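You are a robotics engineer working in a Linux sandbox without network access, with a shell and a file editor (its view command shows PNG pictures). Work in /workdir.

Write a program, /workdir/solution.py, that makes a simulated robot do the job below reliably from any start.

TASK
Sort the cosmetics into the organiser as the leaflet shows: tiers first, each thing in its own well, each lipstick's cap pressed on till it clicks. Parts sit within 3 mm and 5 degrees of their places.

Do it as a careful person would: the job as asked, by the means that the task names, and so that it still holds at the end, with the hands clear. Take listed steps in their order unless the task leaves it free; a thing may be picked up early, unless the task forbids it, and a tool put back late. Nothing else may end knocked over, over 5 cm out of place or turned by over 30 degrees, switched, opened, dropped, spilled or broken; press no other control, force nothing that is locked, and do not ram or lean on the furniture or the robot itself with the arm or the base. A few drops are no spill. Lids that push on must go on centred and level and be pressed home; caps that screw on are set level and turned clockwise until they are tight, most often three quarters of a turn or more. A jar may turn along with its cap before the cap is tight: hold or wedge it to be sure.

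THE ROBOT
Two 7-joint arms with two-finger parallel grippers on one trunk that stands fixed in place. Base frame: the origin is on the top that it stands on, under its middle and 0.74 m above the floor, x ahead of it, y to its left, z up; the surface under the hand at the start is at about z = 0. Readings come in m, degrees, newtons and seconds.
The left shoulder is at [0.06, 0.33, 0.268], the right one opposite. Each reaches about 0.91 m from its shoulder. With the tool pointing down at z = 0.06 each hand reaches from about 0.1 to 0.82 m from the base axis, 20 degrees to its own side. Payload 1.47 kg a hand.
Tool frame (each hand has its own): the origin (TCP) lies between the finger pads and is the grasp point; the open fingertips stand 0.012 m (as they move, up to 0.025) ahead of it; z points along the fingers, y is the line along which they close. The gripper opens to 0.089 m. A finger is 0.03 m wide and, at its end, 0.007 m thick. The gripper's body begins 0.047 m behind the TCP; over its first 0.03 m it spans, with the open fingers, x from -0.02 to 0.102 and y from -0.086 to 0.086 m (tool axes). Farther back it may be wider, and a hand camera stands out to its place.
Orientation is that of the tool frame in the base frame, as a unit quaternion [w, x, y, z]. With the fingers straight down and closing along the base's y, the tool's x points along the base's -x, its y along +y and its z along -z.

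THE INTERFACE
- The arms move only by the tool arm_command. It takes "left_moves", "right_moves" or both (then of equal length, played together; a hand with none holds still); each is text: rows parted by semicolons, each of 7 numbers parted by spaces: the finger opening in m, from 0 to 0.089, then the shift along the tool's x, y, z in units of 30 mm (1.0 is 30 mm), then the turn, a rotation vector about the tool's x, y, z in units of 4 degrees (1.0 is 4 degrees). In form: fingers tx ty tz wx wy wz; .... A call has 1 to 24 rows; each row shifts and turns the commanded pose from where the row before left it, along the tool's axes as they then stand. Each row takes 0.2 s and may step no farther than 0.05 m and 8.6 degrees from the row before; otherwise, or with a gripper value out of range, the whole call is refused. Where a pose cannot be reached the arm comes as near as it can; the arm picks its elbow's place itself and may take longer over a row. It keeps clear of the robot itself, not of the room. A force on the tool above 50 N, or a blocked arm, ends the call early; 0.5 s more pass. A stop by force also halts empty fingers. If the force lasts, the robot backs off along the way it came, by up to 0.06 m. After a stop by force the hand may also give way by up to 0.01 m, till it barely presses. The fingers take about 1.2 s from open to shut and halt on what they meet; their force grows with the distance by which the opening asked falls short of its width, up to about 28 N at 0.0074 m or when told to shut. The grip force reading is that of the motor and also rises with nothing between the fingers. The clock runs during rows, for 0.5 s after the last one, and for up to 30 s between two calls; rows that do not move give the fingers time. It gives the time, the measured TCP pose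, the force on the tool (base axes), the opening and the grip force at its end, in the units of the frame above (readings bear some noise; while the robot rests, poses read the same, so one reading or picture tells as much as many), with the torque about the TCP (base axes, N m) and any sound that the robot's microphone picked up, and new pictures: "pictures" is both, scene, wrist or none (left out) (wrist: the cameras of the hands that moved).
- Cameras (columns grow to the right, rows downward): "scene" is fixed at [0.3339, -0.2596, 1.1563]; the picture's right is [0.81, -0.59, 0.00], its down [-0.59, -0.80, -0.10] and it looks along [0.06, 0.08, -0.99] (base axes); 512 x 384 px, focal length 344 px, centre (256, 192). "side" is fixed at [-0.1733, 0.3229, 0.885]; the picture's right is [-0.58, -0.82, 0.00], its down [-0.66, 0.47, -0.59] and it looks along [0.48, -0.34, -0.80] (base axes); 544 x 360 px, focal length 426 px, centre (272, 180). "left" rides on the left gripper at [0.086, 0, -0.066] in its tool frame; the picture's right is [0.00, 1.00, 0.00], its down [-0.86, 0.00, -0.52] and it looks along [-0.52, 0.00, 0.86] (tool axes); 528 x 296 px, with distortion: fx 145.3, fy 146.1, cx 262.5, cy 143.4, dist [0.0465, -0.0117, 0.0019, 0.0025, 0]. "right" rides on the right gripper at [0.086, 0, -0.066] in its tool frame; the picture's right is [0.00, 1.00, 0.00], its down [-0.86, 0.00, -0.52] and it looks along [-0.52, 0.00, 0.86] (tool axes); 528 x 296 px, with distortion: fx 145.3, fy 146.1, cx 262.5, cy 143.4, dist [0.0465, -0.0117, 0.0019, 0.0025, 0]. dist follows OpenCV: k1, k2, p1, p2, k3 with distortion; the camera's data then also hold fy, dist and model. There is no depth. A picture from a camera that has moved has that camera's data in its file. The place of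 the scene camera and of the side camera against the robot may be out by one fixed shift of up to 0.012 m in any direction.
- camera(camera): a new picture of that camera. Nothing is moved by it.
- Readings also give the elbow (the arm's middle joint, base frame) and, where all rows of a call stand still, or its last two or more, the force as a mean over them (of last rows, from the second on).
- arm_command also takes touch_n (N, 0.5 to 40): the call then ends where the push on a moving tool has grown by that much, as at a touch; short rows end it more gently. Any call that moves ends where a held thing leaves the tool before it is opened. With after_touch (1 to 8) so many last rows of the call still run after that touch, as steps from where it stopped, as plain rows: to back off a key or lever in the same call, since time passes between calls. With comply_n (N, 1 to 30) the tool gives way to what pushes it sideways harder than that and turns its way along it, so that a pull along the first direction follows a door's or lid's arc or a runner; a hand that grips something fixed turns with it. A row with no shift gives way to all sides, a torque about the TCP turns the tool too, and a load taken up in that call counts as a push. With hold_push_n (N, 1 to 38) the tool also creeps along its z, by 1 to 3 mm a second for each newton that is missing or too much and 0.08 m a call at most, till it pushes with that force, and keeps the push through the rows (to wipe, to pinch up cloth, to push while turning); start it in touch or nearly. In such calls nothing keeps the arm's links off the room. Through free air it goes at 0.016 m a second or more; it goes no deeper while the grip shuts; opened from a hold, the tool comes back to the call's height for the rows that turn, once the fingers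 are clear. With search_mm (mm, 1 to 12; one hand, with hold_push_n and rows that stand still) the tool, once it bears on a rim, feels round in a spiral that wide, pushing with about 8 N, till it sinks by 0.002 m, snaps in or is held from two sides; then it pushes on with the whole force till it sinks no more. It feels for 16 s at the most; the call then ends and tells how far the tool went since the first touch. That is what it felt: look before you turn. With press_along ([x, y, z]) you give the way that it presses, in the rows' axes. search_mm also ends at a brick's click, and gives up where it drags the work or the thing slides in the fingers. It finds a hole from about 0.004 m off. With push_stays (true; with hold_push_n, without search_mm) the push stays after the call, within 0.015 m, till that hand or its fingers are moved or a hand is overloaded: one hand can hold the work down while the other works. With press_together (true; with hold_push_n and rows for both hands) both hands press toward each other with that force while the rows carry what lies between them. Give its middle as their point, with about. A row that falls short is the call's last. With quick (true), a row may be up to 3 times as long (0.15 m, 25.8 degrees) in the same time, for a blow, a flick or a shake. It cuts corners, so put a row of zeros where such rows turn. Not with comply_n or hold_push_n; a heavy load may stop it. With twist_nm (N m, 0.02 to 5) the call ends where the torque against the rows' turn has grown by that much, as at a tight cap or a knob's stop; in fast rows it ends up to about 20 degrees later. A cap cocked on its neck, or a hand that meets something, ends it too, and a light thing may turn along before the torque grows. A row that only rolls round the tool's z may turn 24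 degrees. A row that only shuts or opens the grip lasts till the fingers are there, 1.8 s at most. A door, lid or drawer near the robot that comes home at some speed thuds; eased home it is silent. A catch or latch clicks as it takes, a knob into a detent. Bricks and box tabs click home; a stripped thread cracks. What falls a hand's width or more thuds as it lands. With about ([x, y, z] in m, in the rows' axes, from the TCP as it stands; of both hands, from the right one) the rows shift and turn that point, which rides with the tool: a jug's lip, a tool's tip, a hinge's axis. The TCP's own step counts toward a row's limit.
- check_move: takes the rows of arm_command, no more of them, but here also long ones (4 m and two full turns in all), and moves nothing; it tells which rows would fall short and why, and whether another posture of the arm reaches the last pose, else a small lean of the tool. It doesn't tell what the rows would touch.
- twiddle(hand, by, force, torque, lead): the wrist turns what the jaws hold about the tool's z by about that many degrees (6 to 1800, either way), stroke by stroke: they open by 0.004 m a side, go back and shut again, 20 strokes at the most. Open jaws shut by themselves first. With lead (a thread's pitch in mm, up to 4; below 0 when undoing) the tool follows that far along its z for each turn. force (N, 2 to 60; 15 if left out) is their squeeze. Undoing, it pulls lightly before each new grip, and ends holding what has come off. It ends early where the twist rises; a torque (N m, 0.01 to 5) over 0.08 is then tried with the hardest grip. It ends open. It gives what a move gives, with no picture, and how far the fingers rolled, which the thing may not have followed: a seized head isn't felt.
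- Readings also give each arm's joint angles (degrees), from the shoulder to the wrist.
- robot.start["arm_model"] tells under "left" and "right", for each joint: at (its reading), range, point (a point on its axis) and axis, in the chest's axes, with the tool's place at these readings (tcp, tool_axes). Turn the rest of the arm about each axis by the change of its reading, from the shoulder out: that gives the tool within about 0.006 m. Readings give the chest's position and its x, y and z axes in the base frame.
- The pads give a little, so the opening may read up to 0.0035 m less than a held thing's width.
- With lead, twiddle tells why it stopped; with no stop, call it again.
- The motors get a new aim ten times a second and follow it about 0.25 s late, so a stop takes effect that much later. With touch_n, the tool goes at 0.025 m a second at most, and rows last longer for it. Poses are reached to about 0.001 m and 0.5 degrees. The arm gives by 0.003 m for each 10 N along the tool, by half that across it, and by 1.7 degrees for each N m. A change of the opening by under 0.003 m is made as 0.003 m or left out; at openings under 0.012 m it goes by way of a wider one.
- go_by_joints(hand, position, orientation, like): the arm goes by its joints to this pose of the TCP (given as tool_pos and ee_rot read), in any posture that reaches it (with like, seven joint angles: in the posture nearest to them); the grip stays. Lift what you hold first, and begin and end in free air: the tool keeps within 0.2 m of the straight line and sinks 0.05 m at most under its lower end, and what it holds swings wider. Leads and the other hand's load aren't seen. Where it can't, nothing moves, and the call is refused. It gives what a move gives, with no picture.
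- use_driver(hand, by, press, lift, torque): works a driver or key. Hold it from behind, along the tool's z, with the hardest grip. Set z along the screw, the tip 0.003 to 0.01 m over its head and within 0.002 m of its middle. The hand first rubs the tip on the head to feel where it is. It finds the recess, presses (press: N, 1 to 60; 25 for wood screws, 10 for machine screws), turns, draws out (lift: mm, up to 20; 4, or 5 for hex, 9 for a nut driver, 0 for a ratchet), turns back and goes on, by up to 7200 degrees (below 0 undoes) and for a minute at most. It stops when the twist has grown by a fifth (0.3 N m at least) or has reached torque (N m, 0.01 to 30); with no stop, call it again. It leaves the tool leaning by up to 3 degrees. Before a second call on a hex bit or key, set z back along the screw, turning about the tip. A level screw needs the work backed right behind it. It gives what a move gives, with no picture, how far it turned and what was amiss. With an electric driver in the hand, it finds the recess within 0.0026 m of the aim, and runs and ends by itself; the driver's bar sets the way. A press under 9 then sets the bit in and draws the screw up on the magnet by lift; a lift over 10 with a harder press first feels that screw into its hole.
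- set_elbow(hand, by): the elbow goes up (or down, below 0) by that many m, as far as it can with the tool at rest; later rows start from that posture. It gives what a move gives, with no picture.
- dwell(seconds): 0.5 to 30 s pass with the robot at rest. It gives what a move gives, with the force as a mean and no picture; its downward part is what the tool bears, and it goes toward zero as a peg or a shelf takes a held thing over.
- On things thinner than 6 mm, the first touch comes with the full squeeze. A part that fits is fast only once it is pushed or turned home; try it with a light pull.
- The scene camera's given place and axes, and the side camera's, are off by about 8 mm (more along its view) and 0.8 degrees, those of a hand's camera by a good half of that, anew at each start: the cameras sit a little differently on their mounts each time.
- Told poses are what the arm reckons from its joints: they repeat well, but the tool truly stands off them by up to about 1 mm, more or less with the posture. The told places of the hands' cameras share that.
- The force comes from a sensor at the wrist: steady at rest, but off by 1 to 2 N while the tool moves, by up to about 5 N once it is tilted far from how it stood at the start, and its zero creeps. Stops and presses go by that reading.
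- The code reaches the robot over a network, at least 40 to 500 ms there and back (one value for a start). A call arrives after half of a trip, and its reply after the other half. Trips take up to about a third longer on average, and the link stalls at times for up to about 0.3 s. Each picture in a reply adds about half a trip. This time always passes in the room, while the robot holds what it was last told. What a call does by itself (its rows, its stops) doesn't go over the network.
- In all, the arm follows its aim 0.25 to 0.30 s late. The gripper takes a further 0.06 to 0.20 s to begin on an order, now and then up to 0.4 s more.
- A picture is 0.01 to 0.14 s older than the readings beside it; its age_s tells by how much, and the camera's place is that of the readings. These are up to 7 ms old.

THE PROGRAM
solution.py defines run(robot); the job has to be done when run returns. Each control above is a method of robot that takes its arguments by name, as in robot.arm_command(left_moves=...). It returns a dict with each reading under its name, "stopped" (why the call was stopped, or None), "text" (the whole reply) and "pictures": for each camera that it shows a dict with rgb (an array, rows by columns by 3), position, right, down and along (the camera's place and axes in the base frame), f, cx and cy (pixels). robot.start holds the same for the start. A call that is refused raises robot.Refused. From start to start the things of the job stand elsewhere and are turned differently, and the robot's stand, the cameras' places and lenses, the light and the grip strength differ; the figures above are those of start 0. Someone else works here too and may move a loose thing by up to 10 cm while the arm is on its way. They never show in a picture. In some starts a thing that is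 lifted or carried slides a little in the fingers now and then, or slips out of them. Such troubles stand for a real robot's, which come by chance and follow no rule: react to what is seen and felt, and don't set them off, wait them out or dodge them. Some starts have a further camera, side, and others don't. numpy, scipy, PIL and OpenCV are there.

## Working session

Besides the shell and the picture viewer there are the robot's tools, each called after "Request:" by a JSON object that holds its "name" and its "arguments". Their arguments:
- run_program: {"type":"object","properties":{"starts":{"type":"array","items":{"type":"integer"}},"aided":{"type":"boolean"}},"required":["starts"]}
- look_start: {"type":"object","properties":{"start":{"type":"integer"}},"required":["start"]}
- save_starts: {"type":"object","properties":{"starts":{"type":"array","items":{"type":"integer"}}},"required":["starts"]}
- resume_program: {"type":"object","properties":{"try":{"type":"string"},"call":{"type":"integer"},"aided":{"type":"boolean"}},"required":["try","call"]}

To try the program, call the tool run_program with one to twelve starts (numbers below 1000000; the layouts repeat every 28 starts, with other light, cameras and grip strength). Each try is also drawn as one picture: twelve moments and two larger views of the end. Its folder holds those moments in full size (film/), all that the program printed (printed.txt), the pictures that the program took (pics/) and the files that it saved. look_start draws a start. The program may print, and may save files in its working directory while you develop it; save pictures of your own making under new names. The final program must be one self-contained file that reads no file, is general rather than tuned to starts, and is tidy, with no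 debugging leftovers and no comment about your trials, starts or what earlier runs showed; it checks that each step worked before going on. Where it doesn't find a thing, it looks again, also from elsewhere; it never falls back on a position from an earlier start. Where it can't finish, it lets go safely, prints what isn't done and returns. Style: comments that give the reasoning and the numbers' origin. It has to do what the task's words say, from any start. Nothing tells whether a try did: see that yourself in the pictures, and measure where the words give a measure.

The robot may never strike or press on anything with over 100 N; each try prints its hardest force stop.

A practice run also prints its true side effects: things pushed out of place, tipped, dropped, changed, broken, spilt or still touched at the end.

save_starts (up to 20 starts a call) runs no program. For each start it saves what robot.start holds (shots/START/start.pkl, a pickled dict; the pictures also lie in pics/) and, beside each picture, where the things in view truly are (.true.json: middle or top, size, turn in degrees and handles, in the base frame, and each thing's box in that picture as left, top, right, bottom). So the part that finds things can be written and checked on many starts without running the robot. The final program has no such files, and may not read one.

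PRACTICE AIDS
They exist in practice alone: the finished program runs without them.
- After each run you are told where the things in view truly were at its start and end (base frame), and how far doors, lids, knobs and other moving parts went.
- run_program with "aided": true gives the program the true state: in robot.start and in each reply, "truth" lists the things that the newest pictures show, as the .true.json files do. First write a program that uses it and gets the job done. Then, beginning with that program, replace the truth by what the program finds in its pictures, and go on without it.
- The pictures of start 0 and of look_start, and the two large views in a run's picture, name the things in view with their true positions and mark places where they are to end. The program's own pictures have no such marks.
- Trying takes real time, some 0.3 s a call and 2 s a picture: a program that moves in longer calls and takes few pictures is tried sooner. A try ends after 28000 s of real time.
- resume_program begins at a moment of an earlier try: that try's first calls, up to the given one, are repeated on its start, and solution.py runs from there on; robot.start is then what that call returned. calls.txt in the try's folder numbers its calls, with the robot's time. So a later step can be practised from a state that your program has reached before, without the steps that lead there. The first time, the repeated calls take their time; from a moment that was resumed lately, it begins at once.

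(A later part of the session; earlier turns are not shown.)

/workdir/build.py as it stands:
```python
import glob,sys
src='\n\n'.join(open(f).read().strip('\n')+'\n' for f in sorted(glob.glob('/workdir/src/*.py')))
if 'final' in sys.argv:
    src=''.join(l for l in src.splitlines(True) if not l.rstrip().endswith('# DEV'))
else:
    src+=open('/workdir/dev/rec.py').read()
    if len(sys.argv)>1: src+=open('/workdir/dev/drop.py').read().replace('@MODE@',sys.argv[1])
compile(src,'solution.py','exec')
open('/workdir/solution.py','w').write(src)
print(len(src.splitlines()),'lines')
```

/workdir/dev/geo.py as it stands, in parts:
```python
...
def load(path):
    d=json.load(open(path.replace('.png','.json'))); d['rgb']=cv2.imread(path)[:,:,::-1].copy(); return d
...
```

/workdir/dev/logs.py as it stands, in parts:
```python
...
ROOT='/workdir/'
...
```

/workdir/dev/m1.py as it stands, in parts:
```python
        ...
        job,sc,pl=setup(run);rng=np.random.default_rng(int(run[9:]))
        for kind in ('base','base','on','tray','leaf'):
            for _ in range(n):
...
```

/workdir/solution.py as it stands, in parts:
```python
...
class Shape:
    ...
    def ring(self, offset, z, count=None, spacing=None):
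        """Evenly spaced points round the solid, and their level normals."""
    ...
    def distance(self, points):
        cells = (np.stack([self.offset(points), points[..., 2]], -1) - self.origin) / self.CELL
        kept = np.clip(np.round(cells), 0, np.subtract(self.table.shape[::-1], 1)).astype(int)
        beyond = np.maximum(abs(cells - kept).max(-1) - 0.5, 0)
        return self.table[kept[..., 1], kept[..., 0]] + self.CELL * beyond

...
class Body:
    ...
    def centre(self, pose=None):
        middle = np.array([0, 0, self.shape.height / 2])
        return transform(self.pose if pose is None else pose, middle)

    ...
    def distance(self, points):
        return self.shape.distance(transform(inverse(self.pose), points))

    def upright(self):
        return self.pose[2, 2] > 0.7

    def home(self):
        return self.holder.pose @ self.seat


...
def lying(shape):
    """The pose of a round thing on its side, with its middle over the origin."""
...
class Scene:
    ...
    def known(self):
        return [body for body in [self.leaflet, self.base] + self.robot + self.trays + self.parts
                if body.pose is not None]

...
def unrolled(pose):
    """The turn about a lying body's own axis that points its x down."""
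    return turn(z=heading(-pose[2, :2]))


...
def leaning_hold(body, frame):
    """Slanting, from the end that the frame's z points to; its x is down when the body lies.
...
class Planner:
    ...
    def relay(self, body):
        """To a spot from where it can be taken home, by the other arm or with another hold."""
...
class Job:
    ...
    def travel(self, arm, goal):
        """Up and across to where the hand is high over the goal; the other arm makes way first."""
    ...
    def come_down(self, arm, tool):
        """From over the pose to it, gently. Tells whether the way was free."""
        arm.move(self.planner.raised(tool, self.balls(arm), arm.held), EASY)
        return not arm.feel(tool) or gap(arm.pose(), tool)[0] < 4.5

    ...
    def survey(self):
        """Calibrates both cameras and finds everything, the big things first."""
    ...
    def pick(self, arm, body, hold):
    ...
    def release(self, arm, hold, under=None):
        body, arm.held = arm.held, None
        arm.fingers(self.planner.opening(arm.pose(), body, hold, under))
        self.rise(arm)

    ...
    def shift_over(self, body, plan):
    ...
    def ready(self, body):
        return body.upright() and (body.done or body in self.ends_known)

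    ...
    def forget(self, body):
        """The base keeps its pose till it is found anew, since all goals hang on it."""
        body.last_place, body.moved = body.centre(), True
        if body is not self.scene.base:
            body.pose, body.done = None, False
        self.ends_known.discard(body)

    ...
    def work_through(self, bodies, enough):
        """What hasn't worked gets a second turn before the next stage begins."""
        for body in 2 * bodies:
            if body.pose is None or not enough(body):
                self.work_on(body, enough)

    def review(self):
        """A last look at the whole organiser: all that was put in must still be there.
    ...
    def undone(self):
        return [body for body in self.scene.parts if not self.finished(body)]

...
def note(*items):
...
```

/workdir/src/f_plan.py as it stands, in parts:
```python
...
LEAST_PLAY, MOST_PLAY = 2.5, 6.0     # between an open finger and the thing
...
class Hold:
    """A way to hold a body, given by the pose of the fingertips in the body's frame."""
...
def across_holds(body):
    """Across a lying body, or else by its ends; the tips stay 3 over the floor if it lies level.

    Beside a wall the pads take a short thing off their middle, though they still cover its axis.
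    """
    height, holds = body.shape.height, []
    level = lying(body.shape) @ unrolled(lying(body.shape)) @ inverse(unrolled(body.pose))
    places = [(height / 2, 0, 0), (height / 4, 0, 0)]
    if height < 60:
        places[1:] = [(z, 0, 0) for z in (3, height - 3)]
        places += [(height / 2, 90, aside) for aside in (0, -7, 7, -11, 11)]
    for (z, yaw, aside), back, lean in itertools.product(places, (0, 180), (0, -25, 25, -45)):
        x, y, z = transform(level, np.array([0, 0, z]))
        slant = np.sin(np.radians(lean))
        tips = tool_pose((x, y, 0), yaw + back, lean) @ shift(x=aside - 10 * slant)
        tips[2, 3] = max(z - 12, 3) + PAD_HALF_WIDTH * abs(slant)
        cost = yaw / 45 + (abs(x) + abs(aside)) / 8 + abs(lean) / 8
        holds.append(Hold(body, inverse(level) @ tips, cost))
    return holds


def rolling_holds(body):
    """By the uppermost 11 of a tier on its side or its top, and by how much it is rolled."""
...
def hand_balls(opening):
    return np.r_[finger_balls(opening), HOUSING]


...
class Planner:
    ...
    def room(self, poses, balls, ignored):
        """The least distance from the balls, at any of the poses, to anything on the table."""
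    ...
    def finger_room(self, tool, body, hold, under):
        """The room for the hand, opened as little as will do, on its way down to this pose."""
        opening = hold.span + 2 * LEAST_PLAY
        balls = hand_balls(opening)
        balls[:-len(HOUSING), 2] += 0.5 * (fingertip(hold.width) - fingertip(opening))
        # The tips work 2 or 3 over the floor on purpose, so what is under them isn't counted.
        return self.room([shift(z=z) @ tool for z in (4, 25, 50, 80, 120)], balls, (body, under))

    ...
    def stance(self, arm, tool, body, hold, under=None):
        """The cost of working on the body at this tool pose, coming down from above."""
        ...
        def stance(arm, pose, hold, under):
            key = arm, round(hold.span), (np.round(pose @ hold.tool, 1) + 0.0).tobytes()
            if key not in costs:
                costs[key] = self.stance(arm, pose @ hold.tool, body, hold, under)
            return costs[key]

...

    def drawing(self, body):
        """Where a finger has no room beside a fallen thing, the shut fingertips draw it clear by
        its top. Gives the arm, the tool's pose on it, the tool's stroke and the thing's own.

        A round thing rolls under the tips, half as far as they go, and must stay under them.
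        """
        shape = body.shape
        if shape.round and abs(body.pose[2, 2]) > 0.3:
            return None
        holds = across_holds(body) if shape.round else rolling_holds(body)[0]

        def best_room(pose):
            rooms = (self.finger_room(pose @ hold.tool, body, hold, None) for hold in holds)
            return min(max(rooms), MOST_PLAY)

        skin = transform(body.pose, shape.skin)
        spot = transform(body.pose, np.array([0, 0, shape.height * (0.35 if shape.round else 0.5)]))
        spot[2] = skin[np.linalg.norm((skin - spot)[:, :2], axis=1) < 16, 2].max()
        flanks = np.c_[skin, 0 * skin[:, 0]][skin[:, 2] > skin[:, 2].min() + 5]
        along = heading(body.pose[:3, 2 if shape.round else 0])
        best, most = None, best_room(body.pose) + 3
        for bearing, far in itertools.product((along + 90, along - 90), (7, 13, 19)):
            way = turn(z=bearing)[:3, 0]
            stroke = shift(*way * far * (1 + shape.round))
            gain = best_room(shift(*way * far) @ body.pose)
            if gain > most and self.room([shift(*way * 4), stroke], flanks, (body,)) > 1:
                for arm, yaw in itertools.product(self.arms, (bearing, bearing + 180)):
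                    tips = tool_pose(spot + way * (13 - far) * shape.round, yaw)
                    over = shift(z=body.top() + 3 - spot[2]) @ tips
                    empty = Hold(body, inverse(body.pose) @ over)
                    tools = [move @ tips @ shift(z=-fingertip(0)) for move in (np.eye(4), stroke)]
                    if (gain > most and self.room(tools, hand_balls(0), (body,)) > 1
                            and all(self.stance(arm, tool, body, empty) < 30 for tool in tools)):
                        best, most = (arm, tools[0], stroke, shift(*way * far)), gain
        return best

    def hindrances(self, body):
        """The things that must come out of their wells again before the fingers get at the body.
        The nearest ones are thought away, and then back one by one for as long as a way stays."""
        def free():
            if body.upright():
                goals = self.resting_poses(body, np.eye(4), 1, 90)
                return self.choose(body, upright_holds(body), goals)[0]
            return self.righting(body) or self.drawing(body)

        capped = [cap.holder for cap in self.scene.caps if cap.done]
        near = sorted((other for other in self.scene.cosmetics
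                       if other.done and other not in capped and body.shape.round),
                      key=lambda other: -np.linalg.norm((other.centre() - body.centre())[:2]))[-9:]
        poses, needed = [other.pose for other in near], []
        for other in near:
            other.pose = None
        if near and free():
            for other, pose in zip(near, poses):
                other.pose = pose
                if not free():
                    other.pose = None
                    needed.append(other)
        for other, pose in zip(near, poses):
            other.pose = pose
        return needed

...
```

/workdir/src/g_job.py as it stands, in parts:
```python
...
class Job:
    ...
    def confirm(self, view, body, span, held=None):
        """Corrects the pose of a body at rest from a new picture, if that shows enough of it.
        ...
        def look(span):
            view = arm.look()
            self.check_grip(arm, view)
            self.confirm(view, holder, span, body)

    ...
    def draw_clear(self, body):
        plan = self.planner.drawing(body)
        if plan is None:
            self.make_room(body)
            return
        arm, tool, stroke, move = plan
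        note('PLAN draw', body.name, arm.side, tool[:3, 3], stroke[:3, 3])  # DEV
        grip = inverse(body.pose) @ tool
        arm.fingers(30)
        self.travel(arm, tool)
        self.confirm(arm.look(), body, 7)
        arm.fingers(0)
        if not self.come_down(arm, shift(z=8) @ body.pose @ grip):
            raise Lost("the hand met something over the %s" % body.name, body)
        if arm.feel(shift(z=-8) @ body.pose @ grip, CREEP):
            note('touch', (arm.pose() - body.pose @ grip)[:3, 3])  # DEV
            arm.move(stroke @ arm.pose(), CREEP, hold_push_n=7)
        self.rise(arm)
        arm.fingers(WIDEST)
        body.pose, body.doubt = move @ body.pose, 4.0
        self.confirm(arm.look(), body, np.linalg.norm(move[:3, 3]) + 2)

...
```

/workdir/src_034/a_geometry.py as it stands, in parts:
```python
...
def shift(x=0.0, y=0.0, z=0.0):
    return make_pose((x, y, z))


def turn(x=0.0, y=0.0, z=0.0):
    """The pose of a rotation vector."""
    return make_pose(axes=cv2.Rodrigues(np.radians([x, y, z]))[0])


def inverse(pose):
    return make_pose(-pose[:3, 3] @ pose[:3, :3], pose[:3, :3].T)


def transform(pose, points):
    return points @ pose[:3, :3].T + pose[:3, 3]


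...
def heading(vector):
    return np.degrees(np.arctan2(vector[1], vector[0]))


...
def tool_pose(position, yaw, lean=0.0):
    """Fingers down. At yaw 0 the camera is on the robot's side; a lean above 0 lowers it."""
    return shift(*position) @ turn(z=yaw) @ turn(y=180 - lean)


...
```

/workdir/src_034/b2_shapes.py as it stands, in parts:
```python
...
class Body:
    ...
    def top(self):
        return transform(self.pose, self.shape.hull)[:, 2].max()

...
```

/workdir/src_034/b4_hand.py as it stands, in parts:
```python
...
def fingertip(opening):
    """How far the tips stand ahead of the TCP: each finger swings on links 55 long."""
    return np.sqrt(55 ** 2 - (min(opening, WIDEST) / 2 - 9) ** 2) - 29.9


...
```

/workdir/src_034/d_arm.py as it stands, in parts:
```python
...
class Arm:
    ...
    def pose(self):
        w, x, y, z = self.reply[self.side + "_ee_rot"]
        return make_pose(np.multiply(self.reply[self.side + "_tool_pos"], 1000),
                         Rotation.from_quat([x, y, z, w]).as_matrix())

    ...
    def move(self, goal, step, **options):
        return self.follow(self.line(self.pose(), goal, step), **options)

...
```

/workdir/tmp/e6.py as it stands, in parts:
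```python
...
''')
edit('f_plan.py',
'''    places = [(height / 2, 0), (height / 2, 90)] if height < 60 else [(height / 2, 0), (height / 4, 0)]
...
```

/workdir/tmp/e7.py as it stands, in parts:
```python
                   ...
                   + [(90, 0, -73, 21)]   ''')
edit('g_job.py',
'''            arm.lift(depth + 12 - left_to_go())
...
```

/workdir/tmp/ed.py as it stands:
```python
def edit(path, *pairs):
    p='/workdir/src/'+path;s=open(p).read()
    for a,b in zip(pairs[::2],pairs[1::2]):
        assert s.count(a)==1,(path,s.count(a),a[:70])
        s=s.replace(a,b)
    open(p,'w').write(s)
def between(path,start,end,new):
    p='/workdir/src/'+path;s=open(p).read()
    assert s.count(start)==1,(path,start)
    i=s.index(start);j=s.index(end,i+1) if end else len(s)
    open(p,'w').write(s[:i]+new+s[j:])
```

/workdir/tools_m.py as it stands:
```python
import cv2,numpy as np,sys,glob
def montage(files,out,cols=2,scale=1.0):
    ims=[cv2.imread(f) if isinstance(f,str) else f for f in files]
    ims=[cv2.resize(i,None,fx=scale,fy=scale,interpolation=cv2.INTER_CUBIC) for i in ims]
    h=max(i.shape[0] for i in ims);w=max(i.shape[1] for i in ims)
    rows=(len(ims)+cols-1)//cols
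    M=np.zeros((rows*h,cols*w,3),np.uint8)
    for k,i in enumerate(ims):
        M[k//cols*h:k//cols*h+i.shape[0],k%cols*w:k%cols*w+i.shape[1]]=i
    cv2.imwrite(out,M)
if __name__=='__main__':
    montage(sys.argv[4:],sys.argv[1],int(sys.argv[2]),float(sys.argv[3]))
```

```bash
cd /workdir; cat tmp/o1.txt tmp/o2.txt
```

```text
36 base NONE [-147.  -41.   10.] 90
36 base NONE [-145.  -78.   10.] -90
36 tray NONE [-457.  -57.   10.] -86
36 tray NONE [-156.  -42.   10.] -86
53 tray NONE [-412.  -15.   10.] 23
110 base NONE [-145.  -36.   10.] -90
110 base NONE [-145.  -45.   10.] -90
pink cap {'base': {'ok': 12, 'NONE': 4, 'rok': 2}, 'on': {'rok': 5, 'ok': 2, 'rrok': 2}, 'tray': {'NONE': 3, 'ok': 6}, 'leaf': {'ok': 9}} t664
42 tray NONE [-349.  -97.   10.] 171
51 on NONE [-72. -48.  46.] 59
60 on NONE [-14. -69.  46.] 155
pink cap {'base': {'ok': 17, 'rrok': 1}, 'on': {'rok': 5, 'rrok': 2, 'NONE': 2}, 'tray': {'ok': 7, 'NONE': 1, 'dok': 1}, 'leaf': {'ok': 9}} t669
```

```bash
cd /workdir/tmp; python3 - <<'E'
from ed import *
edit('f_plan.py','''        places += [(height / 2, 90, aside) for aside in (0, -7, 7, -11, 11)]
''','''        places += [(height / 2, 90, aside) for aside in sorted(range(-10, 12, 2), key=abs)]
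''')
E
cd ..; python3 build.py; cd dev; sed -i "s/for kind in ('base','base','on','tray','leaf'):/for kind in os.environ.get('K','base base on tray leaf').split():/" m1.py
(K="base base tray tray" V=1 OMP_NUM_THREADS=1 timeout 570 python3 m1.py pink_lipstick 3 021_start36 026_start53 030_start110 > ../tmp/o1.txt 2>&1 &  K="base base tray tray" V=1 OMP_NUM_THREADS=1 timeout 570 python3 m1.py pink_lipstick 3 021_start42 021_start51 028_start60 > ../tmp/o2.txt 2>&1; wait); cat ../tmp/o1.txt ../tmp/o2.txt; sed -n '/def drawing/,/return best/p' ../src/f_plan.py | wc -l
```

```text
2597 lines
36 base NONE [-23.  97.  10.] -180
36 base NONE [-147.  -41.   10.] 90
36 base NONE [-145.  -78.   10.] -90
36 base NONE [-145.  -58.   10.] -90
36 tray NONE [-160.  -50.   10.] -99
36 tray NONE [-441.   51.   10.] -179
36 tray NONE [-235. -107.   10.] 4
36 tray NONE [-159.  -72.   10.] 83
53 tray NONE [-176. -113.   10.] 87
53 tray NONE [-207. -161.   10.] -171
110 base NONE [-73.  94.  10.] 0
110 base NONE [-145.  -36.   10.] -90
110 base NONE [-145.  -45.   10.] -90
110 base NONE [145. -57.  10.] -90
110 tray NONE [-177.   -0.   10.] 108
110 tray NONE [-452.  -50.   10.] -134
110 tray NONE [-154.  -76.   10.] -74
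pink lipstick {'base': {'NONE': 8, 'rddok': 4, 'ok': 2, 'ddok': 2, 'rdddok': 1, 'dok': 1}, 'tray': {'dok': 7, 'NONE': 9, 'ok': 2}} t374
42 base NONE [145. -66.  10.] 90
42 tray NONE [-223.   55.   10.] -27
42 tray NONE [-321.   72.   10.] -9
42 tray NONE [-278. -108.   10.] 171
42 tray NONE [-250. -133.   10.] -35
51 base NONE [ 30. -93.  10.] 0
51 base NONE [-134.   93.   10.] 180
51 tray NONE [-272.  -72.   10.] 155
51 tray NONE [-233. -270.   10.] 1
60 base NONE [-145.   25.   10.] 90
60 tray NONE [-477. -129.   10.] -93
pink lipstick {'base': {'ddok': 5, 'dok': 4, 'NONE': 4, 'dddrok': 1, 'rdddok': 1, 'ok': 2, 'rddok': 1}, 'tray': {'NONE': 7, 'dok': 6, 'ddok': 3, 'ok': 2}} t348
35
```

```bash
cd /workdir/tmp; python3 - <<'E'
from ed import *
edit('f_plan.py','''        for bearing, far in itertools.product((along + 90, along - 90), (7, 13, 19)):
            way = turn(z=bearing)[:3, 0]
            stroke = shift(*way * far * (1 + shape.round))
            gain = best_room(shift(*way * far) @ body.pose)
''','''        for bearing, far in itertools.product((along + 90, along - 90), (3, 5, 8, 13, 19)):
            way = turn(z=bearing)[:3, 0]
            stroke = shift(*way * far * (1 + shape.round))
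            gain = max(best_room(shift(*way * end) @ body.pose) - (end - far) / 6
                       for end in (far, 24))
''','''        A round thing rolls under the tips, half as far as they go, and must stay under them.
''','''        A round thing rolls under the tips, half as far as they go, and must stay under them. By a
        higher rim that allows only a short stroke, which is worth what the next one will gain.
''')
E
cd ..; python3 build.py; cd dev
(K="base base tray tray" V=1 OMP_NUM_THREADS=1 timeout 570 python3 m1.py pink_lipstick 3 021_start36 026_start53 030_start110 > ../tmp/o1.txt 2>&1 &  K="base base tray tray" V=1 OMP_NUM_THREADS=1 timeout 570 python3 m1.py pink_lipstick 3 021_start42 021_start51 028_start60 > ../tmp/o2.txt 2>&1; wait); cat ../tmp/o1.txt ../tmp/o2.txt
```

```text
2599 lines
36 base NONE [-147.  -41.   10.] 90
36 base NONE [-145.  -78.   10.] -90
36 base NONE [-145.  -58.   10.] -90
36 tray NONE [-160.  -50.   10.] -99
36 tray NONE [-441.   51.   10.] -179
36 tray NONE [-159.  -72.   10.] 83
110 base NONE [-145.  -36.   10.] -90
110 base NONE [-145.  -45.   10.] -90
110 base NONE [145. -57.  10.] -90
110 tray NONE [-177.   -0.   10.] 108
110 tray NONE [-154.  -76.   10.] -74
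pink lipstick {'base': {'rdddok': 2, 'NONE': 6, 'rddok': 3, 'ok': 2, 'ddok': 1, 'drddok': 1, 'dok': 2, 'dddok': 1}, 'tray': {'dok': 7, 'NONE': 5, 'ddddok': 1, 'dddok': 3, 'ok': 2}} t531
42 tray NONE [-278. -108.   10.] 171
42 tray NONE [-250. -133.   10.] -35
51 base NONE [ 30. -93.  10.] 0
pink lipstick {'base': {'ddok': 6, 'dok': 4, 'dddrok': 1, 'NONE': 1, 'dddddrok': 1, 'drdok': 1, 'ok': 2, 'dddok': 1, 'rddok': 1}, 'tray': {'dddok': 2, 'dok': 6, 'ddok': 3, 'ddddok': 3, 'NONE': 2, 'ok': 2}} t508
```

```bash
cd /workdir/tmp; python3 - <<'E'
from ed import *
between('f_plan.py','    def drawing(self, body):','    def hindrances','''    def drawing(self, body):
        """Where a finger has no room beside a fallen thing, the shut fingertips draw it clear by
        its top. Gives the arm, the tool's pose on it, the tool's stroke and the thing's own.

        Sideways a round thing rolls, half as far as the tips go, and must stay under them. By a
        higher rim that allows only a short stroke, which is worth what the next one will gain.
        Out of a lane between two walls it slides lengthwise.
        """
        shape = body.shape
        if shape.round and abs(body.pose[2, 2]) > 0.3:
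            return None
        holds = across_holds(body) if shape.round else rolling_holds(body)[0]

        def best_room(move):
            tools = [move @ body.pose @ hold.tool for hold in holds]
            return min(max(self.finger_room(tool, body, hold, None)
                           for tool, hold in zip(tools, holds)), MOST_PLAY)

        skin = transform(body.pose, shape.skin)
        spot = transform(body.pose, np.array([0, 0, shape.height * (0.35 if shape.round else 0.5)]))
        spot[2] = skin[np.linalg.norm((skin - spot)[:, :2], axis=1) < 16, 2].max()
        flanks = np.c_[skin, 0 * skin[:, 0]][skin[:, 2] > skin[:, 2].min() + 5]
        leeway = min(self.room([np.eye(4)], flanks, (body,)) - 2, 1)
        along = heading(body.pose[:3, 2 if shape.round else 0])
        ways = list(itertools.product((90, -90), (3, 5, 8, 13, 19), [shape.round]))
        ways += list(itertools.product((0, 180), (40, 80, 120), [False])) * shape.round
        best, most = None, best_room(np.eye(4)) + 3
        for bearing, far, rolls in ways:
            way = turn(z=along + bearing)[:3, 0]
            strokes = [shift(*way * part) for part in np.linspace(0, far * (1 + rolls), 7)]
            if self.room(strokes, flanks, (body,)) < leeway:
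                continue
            gain = max(best_room(shift(*way * end)) - (end - far) / 6 - far / 60
                       for end in (far, max(far, 24)))
            for arm, back, aside in itertools.product(self.arms, (0, 180), (0, 4, -4)):
                tips = tool_pose(spot + way * (13 - far) * rolls, along + bearing + back)
                tips = tips @ shift(y=aside)
                over = shift(z=body.top() + 3 - spot[2]) @ tips
                tools = [stroke @ tips @ shift(z=-fingertip(0)) for stroke in strokes]
                if gain > most and self.room(tools, hand_balls(0), (body,)) > 1:
                    empty = Hold(body, inverse(body.pose) @ over)
                    if all(self.stance(arm, tool, body, empty) < 30 for tool in tools[::6]):
                        best, most = (arm, tools[0], strokes[-1], shift(*way * far)), gain
        return best

''')
edit('g_job.py','''        self.confirm(arm.look(), body, np.linalg.norm(move[:3, 3]) + 2)''','''        self.confirm(arm.look(), body, min(np.linalg.norm(move[:3, 3]), 19) + 2)''')
E
cd ..; python3 build.py; cd dev
(K="base base tray tray" V=1 OMP_NUM_THREADS=1 timeout 1570 python3 m1.py pink_lipstick 3 021_start36 026_start53 030_start110 > ../tmp/o1.txt 2>&1 &  K="base base tray tray" V=1 OMP_NUM_THREADS=1 timeout 1570 python3 m1.py pink_lipstick 3 021_start42 021_start51 028_start60 > ../tmp/o2.txt 2>&1; wait); cat ../tmp/o1.txt ../tmp/o2.txt
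```

```text
2606 lines
Still running in the background as job /tmp/bash_jobs.1000/3e1884e04dc7 (pid 14304).
```

```bash
cd /workdir; cat tmp/o1.txt tmp/o2.txt; cat dev/drop.py
```

```text
36 base rdNONE [-147.  -41.   10.] 90
36 base rdNONE [-145.  -58.   10.] -90
36 tray NONE [-160.  -50.   10.] -99
36 tray NONE [-159.  -72.   10.] 83
pink lipstick {'base': {'rdddok': 2, 'rdNONE': 2, 'rddok': 3, 'dok': 5, 'ok': 2, 'ddok': 1, 'dddok': 1, 'rdok': 2}, 'tray': {'dok': 13, 'NONE': 2, 'dddok': 1, 'ok': 2}} t640
42 tray NONE [-278. -108.   10.] 171
42 tray NONE [-250. -133.   10.] -35
51 base NONE [ 30. -93.  10.] 0
pink lipstick {'base': {'dok': 7, 'ddok': 4, 'ddddok': 1, 'NONE': 1, 'dddddok': 1, 'ok': 2, 'dddok': 1, 'rddok': 1}, 'tray': {'dok': 10, 'ddddok': 2, 'NONE': 2, 'dddok': 1, 'ok': 2, 'ddok': 1}} t374


import random
_rng = random.Random()
_drops = {}
_send = Arm.send
MODE = '@MODE@'


def _dropping(self, steps, **options):
    b = self.held
    if b is None or not _drops.get('on'):
        self._plan = None
        return _send(self, steps, **options)
    if getattr(self, '_plan', None) is None:
        p, most = ((0.8, 2) if MODE == 'tiers' else (0.15, 1)) if not b.shape.round else (0.4, 1)
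        self._plan = self.reply['clock'] + _rng.uniform(3, 14) if _rng.random() < p and _drops.get(b.name, 0) < most else 1e9
    n = max(int((self._plan - self.reply['clock']) / 0.2), 0)
    if n < len(steps) and 'hold_push_n' not in options and 'pictures' not in options:
        _drops[b.name] = _drops.get(b.name, 0) + 1
        key = self.side + '_moves'
        first = [self.rows(steps[:n])[key]] if n else []
        self.opening = self.held_width + 6
        reply = dict(self.robot.arm_command(**{key: ';'.join(first + [self.rows((steps[n:] + [np.eye(4)] * 2)[:2])[key]])}))
        reply['stopped'] = 'left the tool (DEV)'
        note('DROP', b.name, b.centre(self.pose() @ self.grip), np.multiply(reply[self.side + '_tool_pos'], 1000))
        self._plan = None
        self.hear(reply)
    return _send(self, steps, **options)


Arm.send = _dropping
_survey = Job.survey


def _survey_then(self):
    _survey(self)
    _rng.seed(int(self.arms[0].robot.start['left_tool_pos'][2] * 1e4) + int(self.scene.base.pose[1, 3] / 10))
    if MODE == 'tiers':
        body = _rng.choice(self.scene.tiers)
        for _ in range(_rng.choice([1, 2])):
            try:
                body.pose = rolled(body, body.pose, 180)
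                note('DEVROLL', body.name)
                self.shift_over(body, self.planner.rolling(body))
            except Trouble as t:
                note('DEVTROUBLE', t); self.clear_hand(); self.forget(body)
            self.seek_lost()
            if body.pose is None: break
    _drops['on'] = True


Job.survey = _survey_then
if MODE == 'tiers':
    def _sort(self):
        self.survey()
        self.work_through(self.scene.tiers, self.finished)
        note('END', [float(b.done) for b in self.scene.tiers])
        self.scene.parts = self.scene.tiers
    Job.sort = _sort
```

```bash
cd /workdir; cat > dev/late.py <<'E'


def _cases(sc, b, rng, kind):
    rest = lying(b.shape); others = [o for o in sc.known() if o is not b]; sk = b.shape.skin
    def clear(p): return min(o.distance(transform(p, sk)).min() for o in others)
    for _ in range(4000):
        if kind == 'on':
            t = sc.tiers[rng.integers(1, 3)]
            p = t.pose @ shift(rng.uniform(-100, 100), rng.uniform(-15, 15), t.shape.height + .3) @ turn(z=rng.uniform(0, 360)) @ rest
            if clear(p) > -0.8: return p
            continue
        o = sc.trays[0] if kind == 'tray' else sc.base
        P, N = o.shape.ring(0, 0, 400); k = rng.integers(400); pt = transform(o.pose, P[k]); n = o.pose[:3, :3] @ N[k]
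        if kind == 'lane' and (N[k, 0] > -0.99 or abs(P[k, 1]) > 50) or kind == 'back' and (N[k, 1] < 0.99 or abs(P[k, 0]) > 100) or kind == 'front' and (N[k, 1] > -0.99 or abs(P[k, 0]) > 90) or kind == 'tray' and (N[k, 1] > -0.99 or abs(P[k, 0]) > 80): continue
        yaw = heading(n) + 90 + rng.choice([0, 180])
        for d in np.arange(5, 60, 1.):
            p = shift(*(pt + n * d)[:2]) @ turn(z=yaw) @ rest
            if o.distance(transform(p, sk)).min() > -0.3: break
        if clear(p) > -0.8: return p


def _drop_at(self, b, kind, rng):
    pl, sc = self.planner, self.scene
    if b.done:
        b.done = False
        self.shift_over(b, pl.relay(b))
    for _ in range(12):
        p = _cases(sc, b, rng, kind)
        if p is None: break
        best = None
        for yaw in range(0, 360, 30):
            roll = turn(z=yaw); hold = leaning_hold(b, roll)
            goal = p @ unrolled(p) @ inverse(roll)
            for arm in self.arms:
                c = pl.stance(arm, b.pose @ hold.tool, b, hold)
                if c < 25:
                    for z in (2, 10, 20, 30, 45, 60, 80):
                        c2 = pl.stance(arm, shift(z=z) @ goal @ hold.tool, b, hold)
                        if c2 < 25:
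                            if best is None or c + c2 + z < best[0]: best = c + c2 + z, arm, hold, shift(z=z) @ goal, z
                            break
        if best:
            _, arm, hold, goal, z = best
            self.pick(arm, b, hold)
            self.travel(arm, goal @ inverse(arm.grip))
            self.come_down(arm, goal @ inverse(arm.grip))
            note('DEVDROP', b.name, kind, b.centre(), z)
            self.release(arm, hold)
            self.forget(b)
            return
    note('DEVNODROP', kind)


def _sort(self):
    sc = self.scene
    sc.base.pose = shift(*BASE_AT) @ turn(z=-90)
    cap = [c for c in sc.caps if c.name == 'pink cap'][0]
    for body in sc.parts:
        if body is not cap:
            body.pose, body.done, body.clicked = body.home(), True, True
    self.survey()
    rng = np.random.default_rng(SEED)
    def back():
        self.sought = set()
        self.work_through([cap], self.ready)
        self.work_through(sc.cosmetics, self.finished)
        self.work_through([cap], self.ready)
        print('DEVSTATE', round(self.arms[0].reply['clock']), [b.name for b in self.undone()], cap.pose is not None and self.ready(cap))
        note('DEVSTATE', str([b.name for b in self.undone()]))
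    back()
    for name, kind in TRIALS:
        b = cap if name == 'cap' else cap.holder
        if b.pose is None or not b.upright(): continue
        print('DEVTRIAL', name, kind)
        try:
            _drop_at(self, b, kind, rng)
        except Trouble as t:
            print('DEVTROUBLE', t)
            if isinstance(t, Lost): self.forget(t.body)
        back()
    self.work_through(sc.caps + sc.cosmetics, self.finished)
    self.review()


Job.sort = _sort
E
python3 build.py; cat dev/late.py >> solution.py; cat >> solution.py <<'E'
BASE_AT, SEED = (328, -60), 1
TRIALS = [('cap', 'on'), ('lip', 'lane'), ('cap', 'back'), ('lip', 'front'), ('cap', 'on'), ('lip', 'tray'), ('lip', 'back')]
E
python3 -c "import solution"; tail -2 runs/034_start122/calls.txt
```

```text
2606 lines
1345 2467.7 s check_move
1346 2471.6 s go_by_joints
```

Request:
{"name": "resume_program", "arguments": {"try": "034_start122", "call": 1346}}

```text
start 122: the program ran to its end; ended at 7406 s after 2442 calls; force stops 0; side effects: none; picture: runs/035_start122/film.png
truly, at the start (base frame, m): low tier middle [0.388, -0.251, 0.013], turned 3.0 degrees; lipstick middle [0.343, 0.342, 0.038], turned -86.0 degrees; lipstick middle [0.279, 0.337, 0.038], turned -86.0 degrees; lipstick middle [0.288, 0.209, 0.038], turned -86.0 degrees; glitter pot middle [0.284, 0.273, 0.022], turned -86.0 degrees; hair wax pot middle [0.293, 0.145, 0.023], turned -86.0 degrees; middle tier middle [0.361, -0.329, 0.02], turned -3.0 degrees; cologne bottle middle [0.352, 0.214, 0.039], turned -86.0 degrees; primer bottle middle [0.347, 0.278, 0.045], turned -86.0 degrees; foundation bottle middle [0.465, 0.35, 0.047], turned -88.0 degrees; cleansing milk bottle middle [0.469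, 0.222, 0.046], turned -88.0 degrees; high tier middle [0.449, -0.445, 0.028], turned -157.0 degrees; hand cream tube middle [0.531, 0.288, 0.053], turned -88.0 degrees; aloe gel bottle middle [0.533, 0.224, 0.06], turned -88.0 degrees; mascara middle [0.467, 0.286, 0.052], turned -88.0 degrees; blusher brush middle [0.471, 0.158, 0.055], turned -88.0 degrees
truly, at the end (base frame, m): low tier middle [0.276, -0.059, 0.023], turned -90.0 degrees; lipstick middle [0.277, 0.038, 0.054], turned -90.0 degrees; lipstick middle [0.276, -0.011, 0.054], turned -145.0 degrees; lipstick middle [0.276, -0.059, 0.054], turned -91.0 degrees; glitter pot middle [0.275, -0.108, 0.038], turned -89.0 degrees; hair wax pot middle [0.274, -0.157, 0.039], turned -91.0 degrees; middle tier middle [0.327, -0.06, 0.03], turned -90.0 degrees; cologne bottle middle [0.328, 0.037, 0.066], turned -90.0 degrees; primer bottle middle [0.327, -0.028, 0.072], turned -95.0 degrees; foundation bottle middle [0.327, -0.094, 0.073], turned -90.0 degrees; cleansing milk bottle middle [0.326, -0.159, 0.072], turned -90.0 degrees; high tier middle [0.375, -0.06, 0.041], turned -90.0 degrees; hand cream tube middle [0.369, 0.038, 0.096], turned -91.0 degrees; aloe gel bottle middle [0.367, -0.011, 0.103], turned -94.0 degrees; mascara middle [0.365, -0.06, 0.095], turned -91.0 degrees; blusher brush middle [0.367, -0.109, 0.098], turned -91.0 degrees
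DEVSTATE 2818 ['pink cap'] True
DEVTRIAL cap on
DEVSTATE 3187 ['pink cap'] True
DEVTRIAL lip lane
DEVSTATE 3730 ['pink cap'] True
DEVTRIAL cap back
the pink cap has slipped out of the fingers
DEVSTATE 3750 ['pink cap'] True
DEVTRIAL lip front
the pink lipstick has slipped out of the fingers
DEVSTATE 4567 ['pink cap'] True
DEVTRIAL cap on
the pink cap has shifted
something is in the way of the pink cap
something is in the way of the pink cap
the hand met something over the pink cap
the pink cap isn't where it was
DEVSTATE 5362 ['pink cap'] True
DEVTRIAL lip tray
DEVSTATE 5816 ['pink cap'] True
DEVTRIAL lip back
DEVSTATE 6365 ['pink cap'] True
the pink cap has slipped out of the fingers
the kabuki isn't to be seen
not done: kabuki, blusher
```

```bash
cd /workdir/runs/035_start122; grep -n "PLAN\|DEV\|TROUBLE\|touch\|heard\|found\|HOME\|REVIEW\|ASIDE\|SHORT\|down" notes.txt | cut -d: -f2- | cut -c1-125 | head -150
```

```text
112 found pink cap 1.28 [426 -185 10.5] [.26 -.97 .00] -75.0
126 PLAN over pink cap right [560 -429 10.5] .00
150 down pink cap [-.77 .24 -.08]
153 PLAN over pink cap right [380 -330 .00] 1.00
176 down pink cap [.55 -.06 .32]
184 DEVSTATE ['pink cap']
207 DEVDROP pink cap on [323 -68.2 122] 60
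238 found pink cap 1.62 [316 -54.6 60.5] [-.97 -.26 .00] -165
244 PLAN over primer right [380 -330 .00] 1.00
267 down primer [1.35 -.14 2.38]
270 PLAN over pink cap right [470 -399 10.5] .00
301 down pink cap [-.51 -.19 -.02]
304 PLAN over pink cap right [350 -450 .00] 1.00
325 down pink cap [.38 .28 .08]
333 PLAN home primer right [-.00 -.00 88.1] -1.00 75.0 .00
365 HOME primer [-.44 .35 -.00]
365 DEVSTATE ['pink cap']
365 PLAN over pink lipstick right [560 -480 .00] 1.00
390 down pink lipstick [.24 .47 .51]
417 DEVDROP pink lipstick lane [346 84.3 70.7] 60
446 found pink lipstick 1.35 [367 101 10.5] [-.98 -.18 .00] -170
446 PLAN over tube right [500 30.0 .00] 1.00
467 down tube [-.19 .63 .70]
470 PLAN draw pink lipstick right [378 98.8 45.4] [39.4 6.7 .00]
480 touch [.08 .14 -.36]
485 PLAN over pink lipstick left [350 -312 10.5] .00
525 down pink lipstick [-.23 -.52 1.18]
528 PLAN over pink lipstick right [380 -330 .00] 1.00
561 down pink lipstick [1.69 .29 .10]
564 PLAN home pink lipstick right [-7.8 .00 48.6] -.95 .00 -.00
595 HOME pink lipstick [.40 -.84 -.00]
595 PLAN home tube right [-.00 .00 75.1] -1.00 .00 -.00
623 HOME tube [.15 -.28 -.00]
623 DEVSTATE ['pink cap']
658 DEVDROP pink cap back [422 32.6 70.4] 60
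690 found pink cap 1.66 [548 89.4 10.5] [-.56 .83 .00] 124
704 PLAN over pink cap left [490 11.8 10.5] .00
726 heard thud
727 TROUBLE the pink cap has slipped out of the fingers
756 found pink cap 1.64 [471 -12.6 10.5] [.56 .83 .00] 55.6
771 PLAN over pink cap left [490 11.8 10.5] .00
794 down pink cap [-.23 -.58 .10]
797 PLAN over pink cap left [380 -330 .00] 1.00
821 down pink cap [.79 -.16 .96]
829 DEVSTATE ['pink cap']
829 PLAN over pink lipstick left [500 30.0 .00] 1.00
849 down pink lipstick [.93 .16 .90]
891 DEVDROP pink lipstick front [234 -142 55.6] 45
922 found pink lipstick 1.38 [236 -226 10.5] [.23 -.97 .00] -76.5
922 PLAN over pink lipstick right [350 -450 .00] 1.00
947 heard thud
948 TROUBLE the pink lipstick has slipped out of the fingers
976 found pink lipstick 1.36 [348 -495 10.5] [-.03 -1.00 .00] -92.0
976 PLAN over pink lipstick right [350 -450 .00] 1.00
1001 down pink lipstick [.55 -.41 .55]
1004 PLAN home pink lipstick right [-7.8 .00 48.6] -.95 .00 -.00
1037 HOME pink lipstick [-.19 -.69 -.00]
1037 DEVSTATE ['pink cap']
1058 DEVDROP pink cap on [322 -128 140] 80
1089 found pink cap 1.57 [322 -129 60.5] [-.96 .30 .00] 163
1101 PLAN over milk right [380 -330 .00] 1.00
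1126 down milk [.33 -.28 -.00]
1129 PLAN draw pink cap right [314 -132 95.4] [-3.3 -15.7 -.00]
1138 touch [-.00 .46 -.26]
1142 PLAN over pink cap right [430 -468 10.5] .00
1149 TROUBLE the pink cap has shifted
1149 PLAN over pink cap right [560 -429 10.5] .00
1174 TROUBLE something is in the way of the pink cap
1183 down pink cap [.60 1.03 -4.0]
1185 PLAN over pink cap left [490 11.8 10.5] .00
1219 TROUBLE something is in the way of the pink cap
1227 down pink cap [.18 -.56 -6.3]
1229 PLAN over pink cap left [490 -78.2 10.5] .00
1236 TROUBLE the hand met something over the pink cap
1265 found pink cap 1.12 [324 -163 53.3] [.68 .28 -.68] -145
1271 PLAN over pink cap left [200 -270 .00] 1.00
1282 TROUBLE the pink cap isn't where it was
1310 found pink cap 1.05 [324 -162 53.0] [-.72 -.30 .63] -137
1316 PLAN over pink cap right [430 -468 10.5] .00
1357 down pink cap [-.29 -.55 -.41]
1360 PLAN over pink cap right [440 -450 .00] 1.00
1382 down pink cap [1.11 -.27 .17]
1390 PLAN home milk right [-.00 -.00 66.4] -1.00 90.0 -.00
1423 HOME milk [-.28 -.39 -.00]
1423 DEVSTATE ['pink cap']
1423 PLAN over pink lipstick right [380 -330 .00] 1.00
1449 down pink lipstick [1.12 -.20 .19]
1488 DEVDROP pink lipstick tray [232 238 88.8] 20
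1517 found pink lipstick 1.48 [235 154 10.5] [.05 -1.00 .00] -87.4
1517 PLAN draw pink lipstick right [230 164 45.4] [-16.0 -.62 -.00]
1543 touch [.38 .39 -.16]
1547 PLAN draw pink lipstick right [226 165 45.4] [-16.0 -.66 -.00]
1557 touch [.82 .57 -.06]
1561 PLAN over pink lipstick right [350 -348 10.5] .00
1586 down pink lipstick [.33 .05 1.61]
1589 PLAN over pink lipstick right [380 -330 .00] 1.00
1610 down pink lipstick [.62 -.11 .61]
1613 PLAN home pink lipstick right [-7.8 .00 48.6] -.95 .00 -.00
1644 HOME pink lipstick [.03 -.73 -.00]
1644 DEVSTATE ['pink cap']
1644 PLAN over pink lipstick right [380 -330 .00] 1.00
1666 down pink lipstick [-.53 .60 -.31]
1704 DEVDROP pink lipstick back [421 38.8 70.2] 60
1845 found pink lipstick 1.43 [519 -157 10.5] [.92 .40 .00] 23.3
1845 PLAN over pink lipstick right [350 -348 10.5] .00
1870 down pink lipstick [.55 .76 -.02]
1873 PLAN over pink lipstick right [380 -330 .00] 1.00
1896 down pink lipstick [1.04 -.42 .33]
1899 PLAN home pink lipstick right [-7.8 .00 48.6] -.95 .00 -.00
1929 HOME pink lipstick [.01 -.71 .00]
1929 DEVSTATE ['pink cap']
1929 PLAN home pink cap right [-.00 -.00 45.1] -1.00 45.0 30.0
1945 heard thud
1946 TROUBLE the pink cap has slipped out of the fingers
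1973 found pink cap 1.62 [398 -235 10.5] [.98 -.18 .00] -10.5
1989 PLAN over pink cap right [440 -399 10.5] .00
2011 down pink cap [.35 .00 .25]
2014 PLAN over pink cap right [380 -330 .00] 1.00
2038 down pink cap [.27 .48 -.03]
2046 PLAN home pink cap right [-.00 -.00 45.1] -1.00 90.0 45.0
2079 HOME pink cap [-.46 .36 .00]
2090 heard snap
2105 REVIEW 3 [.95 1.08 .84 .38 .28 .65 .46 .60 .78 .86 1.10 .78 .67 1.11 .00 .00 .07 .93 1.00 .86]
2132 found blusher 1.28 [367 -109 96.8] [-.13 .00 .99] .00
```

```bash
cd /workdir/dev; cat > k2.py <<'E'
from logs import *
log=pickle.load(open(ROOT+'runs/%s/log.pkl'%sys.argv[1],'rb'));lo,hi=int(sys.argv[2]),int(sys.argv[3]);th=float(sys.argv[4])
from scipy.spatial.transform import Rotation as R
for i,(name,kw,r) in enumerate(log):
    if not lo<=i<=hi or not isinstance(r,dict) or name not in('arm_command','go_by_joints'): continue
    side=kw.get('hand') or ('left' if 'left_moves' in kw else 'right')
    F=np.array(r[side+'_ft_force']);w,x,y,z=r[side+'_ee_rot'];M=R.from_quat([x,y,z,w]).as_matrix()
    if np.linalg.norm(F)>th or r['stopped'] or r.get('heard'): print(i,name[:3],side[0],(1000*np.array(r[side+'_tool_pos'])).round(),M[:,2].round(2),M[:,0].round(2),round(1000*r[side+'_gripper_width']),F,str(r['stopped'])[:30],r.get('heard') or '')
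E
python3 k2.py 035_start122 1690 2110 3.5 | cut -c1-150; sed -n '/^1704 DEVDROP/,/^1845 found/p' ../runs/035_start122/notes.txt | grep -v "travel\|elbow" | cut -c1-120 | head -40;  sed -n '/^1929 PLAN/,/^2014 PLAN/p' ../runs/035_start122/notes.txt | cut -c1-120 | head -60
```

```text
1700 arm l [421.  42. 203.] [-0.   -0.82 -0.57] [-0.01 -0.57  0.82] 21 [ 0.   0.1 -4.2] None 
1702 arm l [421.  42. 202.] [-0.   -0.81 -0.58] [ 0.   -0.58  0.81] 21 [ 0.1  0.1 -4. ] None 
1703 arm l [421.  42. 108.] [ 0.   -0.81 -0.58] [ 0.   -0.58  0.81] 21 [ 0.   0.  -4.1] None 
1704 arm l [421.  41.  88.] [ 0.   -0.82 -0.58] [ 0.01 -0.58  0.82] 21 [ 0.  0. -4.] None 
1705 arm l [422.  41.  88.] [ 0.01 -0.82 -0.57] [-0.   -0.57  0.82] 25 [ 1.5 -0.3 -3.2] None 
1706 arm l [422.  42. 200.] [ 0.01 -0.82 -0.57] [-0.   -0.57  0.82] 26 [ 0.2  0.  -4.1] None 
1707 arm l [422.  42. 200.] [ 0.01 -0.82 -0.57] [-0.   -0.57  0.82] 88 [ 0.1 -0.1 -3.9] None 
1846 arm r [ 400. -120.  161.] [-0. -0. -1.] [-0.5   0.87 -0.  ] 34 [-2.  -1.4  3.3] None 
1870 arm r [ 380. -329.   28.] [-0.01  0.   -1.  ] [-0.87 -0.5   0.  ] 21 [-0.2 -0.1  0.6] stopped in row 9 (right hand): 
1896 arm r [ 400. -330.   40.] [-0.57  0.   -0.82] [ 0.82 -0.01 -0.57] 21 [0.2 0.1 1.2] stopped in row 8 (right hand): 
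1924 arm r [276.  -0.  82.] [ 0.   -0.32 -0.95] [ 0.01  0.95 -0.32] 21 [-0.3 -0.5  0.3] stopped in row 5 (right hand): 
1925 arm r [277.  -1.  82.] [ 0.   -0.32 -0.95] [ 0.01  0.95 -0.32] 21 [-2.3 -3.4  7.8] None 
1926 arm r [276.  -2.  67.] [ 0.   -0.3  -0.95] [ 0.01  0.95 -0.3 ] 21 [-0.3 -0.5  0.5] stopped in row 6 (right hand): 
1945 arm r [ 443. -238.  219.] [-0.   -0.01 -1.  ] [ 0.79 -0.61  0.  ] 0 [-0.3 -0.4  0.4] stopped in row 17 (right hand) thud
2011 arm r [ 440. -412.   32.] [ 0.01 -0.42 -0.91] [-0.    0.91 -0.42] 21 [-0.3  0.   0.7] stopped in row 9 (right hand): 
2038 arm r [ 399. -330.   40.] [-0.58  0.   -0.82] [ 0.82  0.   -0.58] 20 [0.1 0.4 1.3] stopped in row 9 (right hand): 
2074 arm r [278.  -9. 118.] [-0. -0. -1.] [-1.    0.01  0.  ] 21 [-0.5 -0.2  1. ] stopped in row 18 (right hand) 
2075 arm r [278.  -8. 117.] [-0.01 -0.   -1.  ] [-1.    0.01  0.01] 21 [-1.8 -1.6  8.6] None 
2076 arm r [277. -10. 100.] [ 0.02  0.02 -1.  ] [-1.    0.01 -0.02] 21 [-0.8 -0.5  1.8] stopped in row 6 (right hand): 
2087 arm r [276.  -9. 121.] [ 0. -0. -1.] [-1.    0.01 -0.  ] 0 [-0.5 -0.5  1.3] stopped in row 11 (right hand) 
2088 arm r [277.  -7. 120.] [ 0.01  0.01 -1.  ] [-1.    0.   -0.01] 0 [-1.6 -1.2 13.4] None 
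2089 arm r [278.  -5. 120.] [ 0.01  0.01 -1.  ] [-1.    0.   -0.01] 0 [-3.1 -1.7 22. ] None 
2090 arm r [278.  -3. 119.] [ 0.    0.02 -1.  ] [-1.  0. -0.] 0 [-4.7 -1.7 29.2] None snap
1704 DEVDROP pink lipstick back [421 38.8 70.2] 60
1736 at home? pink lipstick .19 6.0
1736 offers []
1845 stock blue tray 1.26
1845 stock dark tray 1.19
1845 stock pink cap .94
1845 at home? pink lipstick .13 1.61
1845 offers []
1845 found pink lipstick 1.43 [519 -157 10.5] [.92 .40 .00] 23.3
1929 PLAN home pink cap right [-.00 -.00 45.1] -1.00 45.0 30.0
1929 travel right [441 -450 199] 15.0 room 99.0 [.00 .00]
1934 confirm pink cap 1.23 1.24 .98 [-.10 -.16] .00
1938 confirm pink cap .45 .49 .63 [-.26 -.22] .00
1942 width pink cap 20.8 21.0 32.8
1943 inhand [.32 .32] [.61 .00]
1943 travel right [277 -9.2 219] -45.3 room 99.0 [.00 .00]
1945 heard thud
1946 TROUBLE the pink cap has slipped out of the fingers
1947 travel right [510 -238 186] -180 room 59.9 [.00 .00]
1951 travel right [463 -174 186] -108 room 59.9 [.00 .00]
1956 travel right [388 -198 186] -36.0 room 99.0 [.00 .00]
1961 travel right [388 -277 186] 36.0 room 99.0 [.00 .00]
1965   elbow [-18.4 -26.8 25.9 142] [9.2 -24.1 .01 153] [7.2 -24.2 2.00 152]
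1968 travel right [463 -302 186] -252 room 99.0 [.00 .00]
1973 at home? pink cap .06 3.4
1973 offers []
1973 found pink cap 1.62 [398 -235 10.5] [.98 -.18 .00] -10.5
1973 travel right [293 -295 186] -68.1 room 86.8 [.00 .00]
1977   elbow [42.1 -55.7 -29.6 -79.2] [8.7 -48.8 .01 -103] [8.4 -48.9 .20 -103]
1981 confirm pink cap 1.11 1.15 .85 [.44 -.80] 1.36
1981 travel right [451 -241 186] -187 room 86.2 [.00 .00]
1984   elbow [-14.8 -11.2 26.5 14.6] [12.7 -9.9 -.01 19.4] [11.5 -10.0 1.10 19.1]
1988 confirm pink cap 1.06 1.11 .95 [-.11 .24] .58
1988 MOUTH pink cap -.85 -1.69
1989 PLAN over pink cap right [440 -399 10.5] .00
1990 travel right [405 -235 202] -187 room 88.2 [.00 .00]
1994 confirm pink cap 1.40 1.44 1.07 [-.31 .06] .10
1998 confirm pink cap .66 .77 .70 [-.49 .46] .53
2002 width pink cap 20.8 20.9 32.9
2003 inhand [.82 .82] [-.00 .00]
2003 travel right [440 -412 206] -90.0 room 82.5 [.00 .00]
2007 inhand [.73 .73] [.00 .00]
2011 down pink cap [.35 .00 .25]
2014 confirm pink cap 1.36 1.35 1.02 [.59 .23] .11
2014 PLAN over pink cap right [380 -330 .00] 1.00
```

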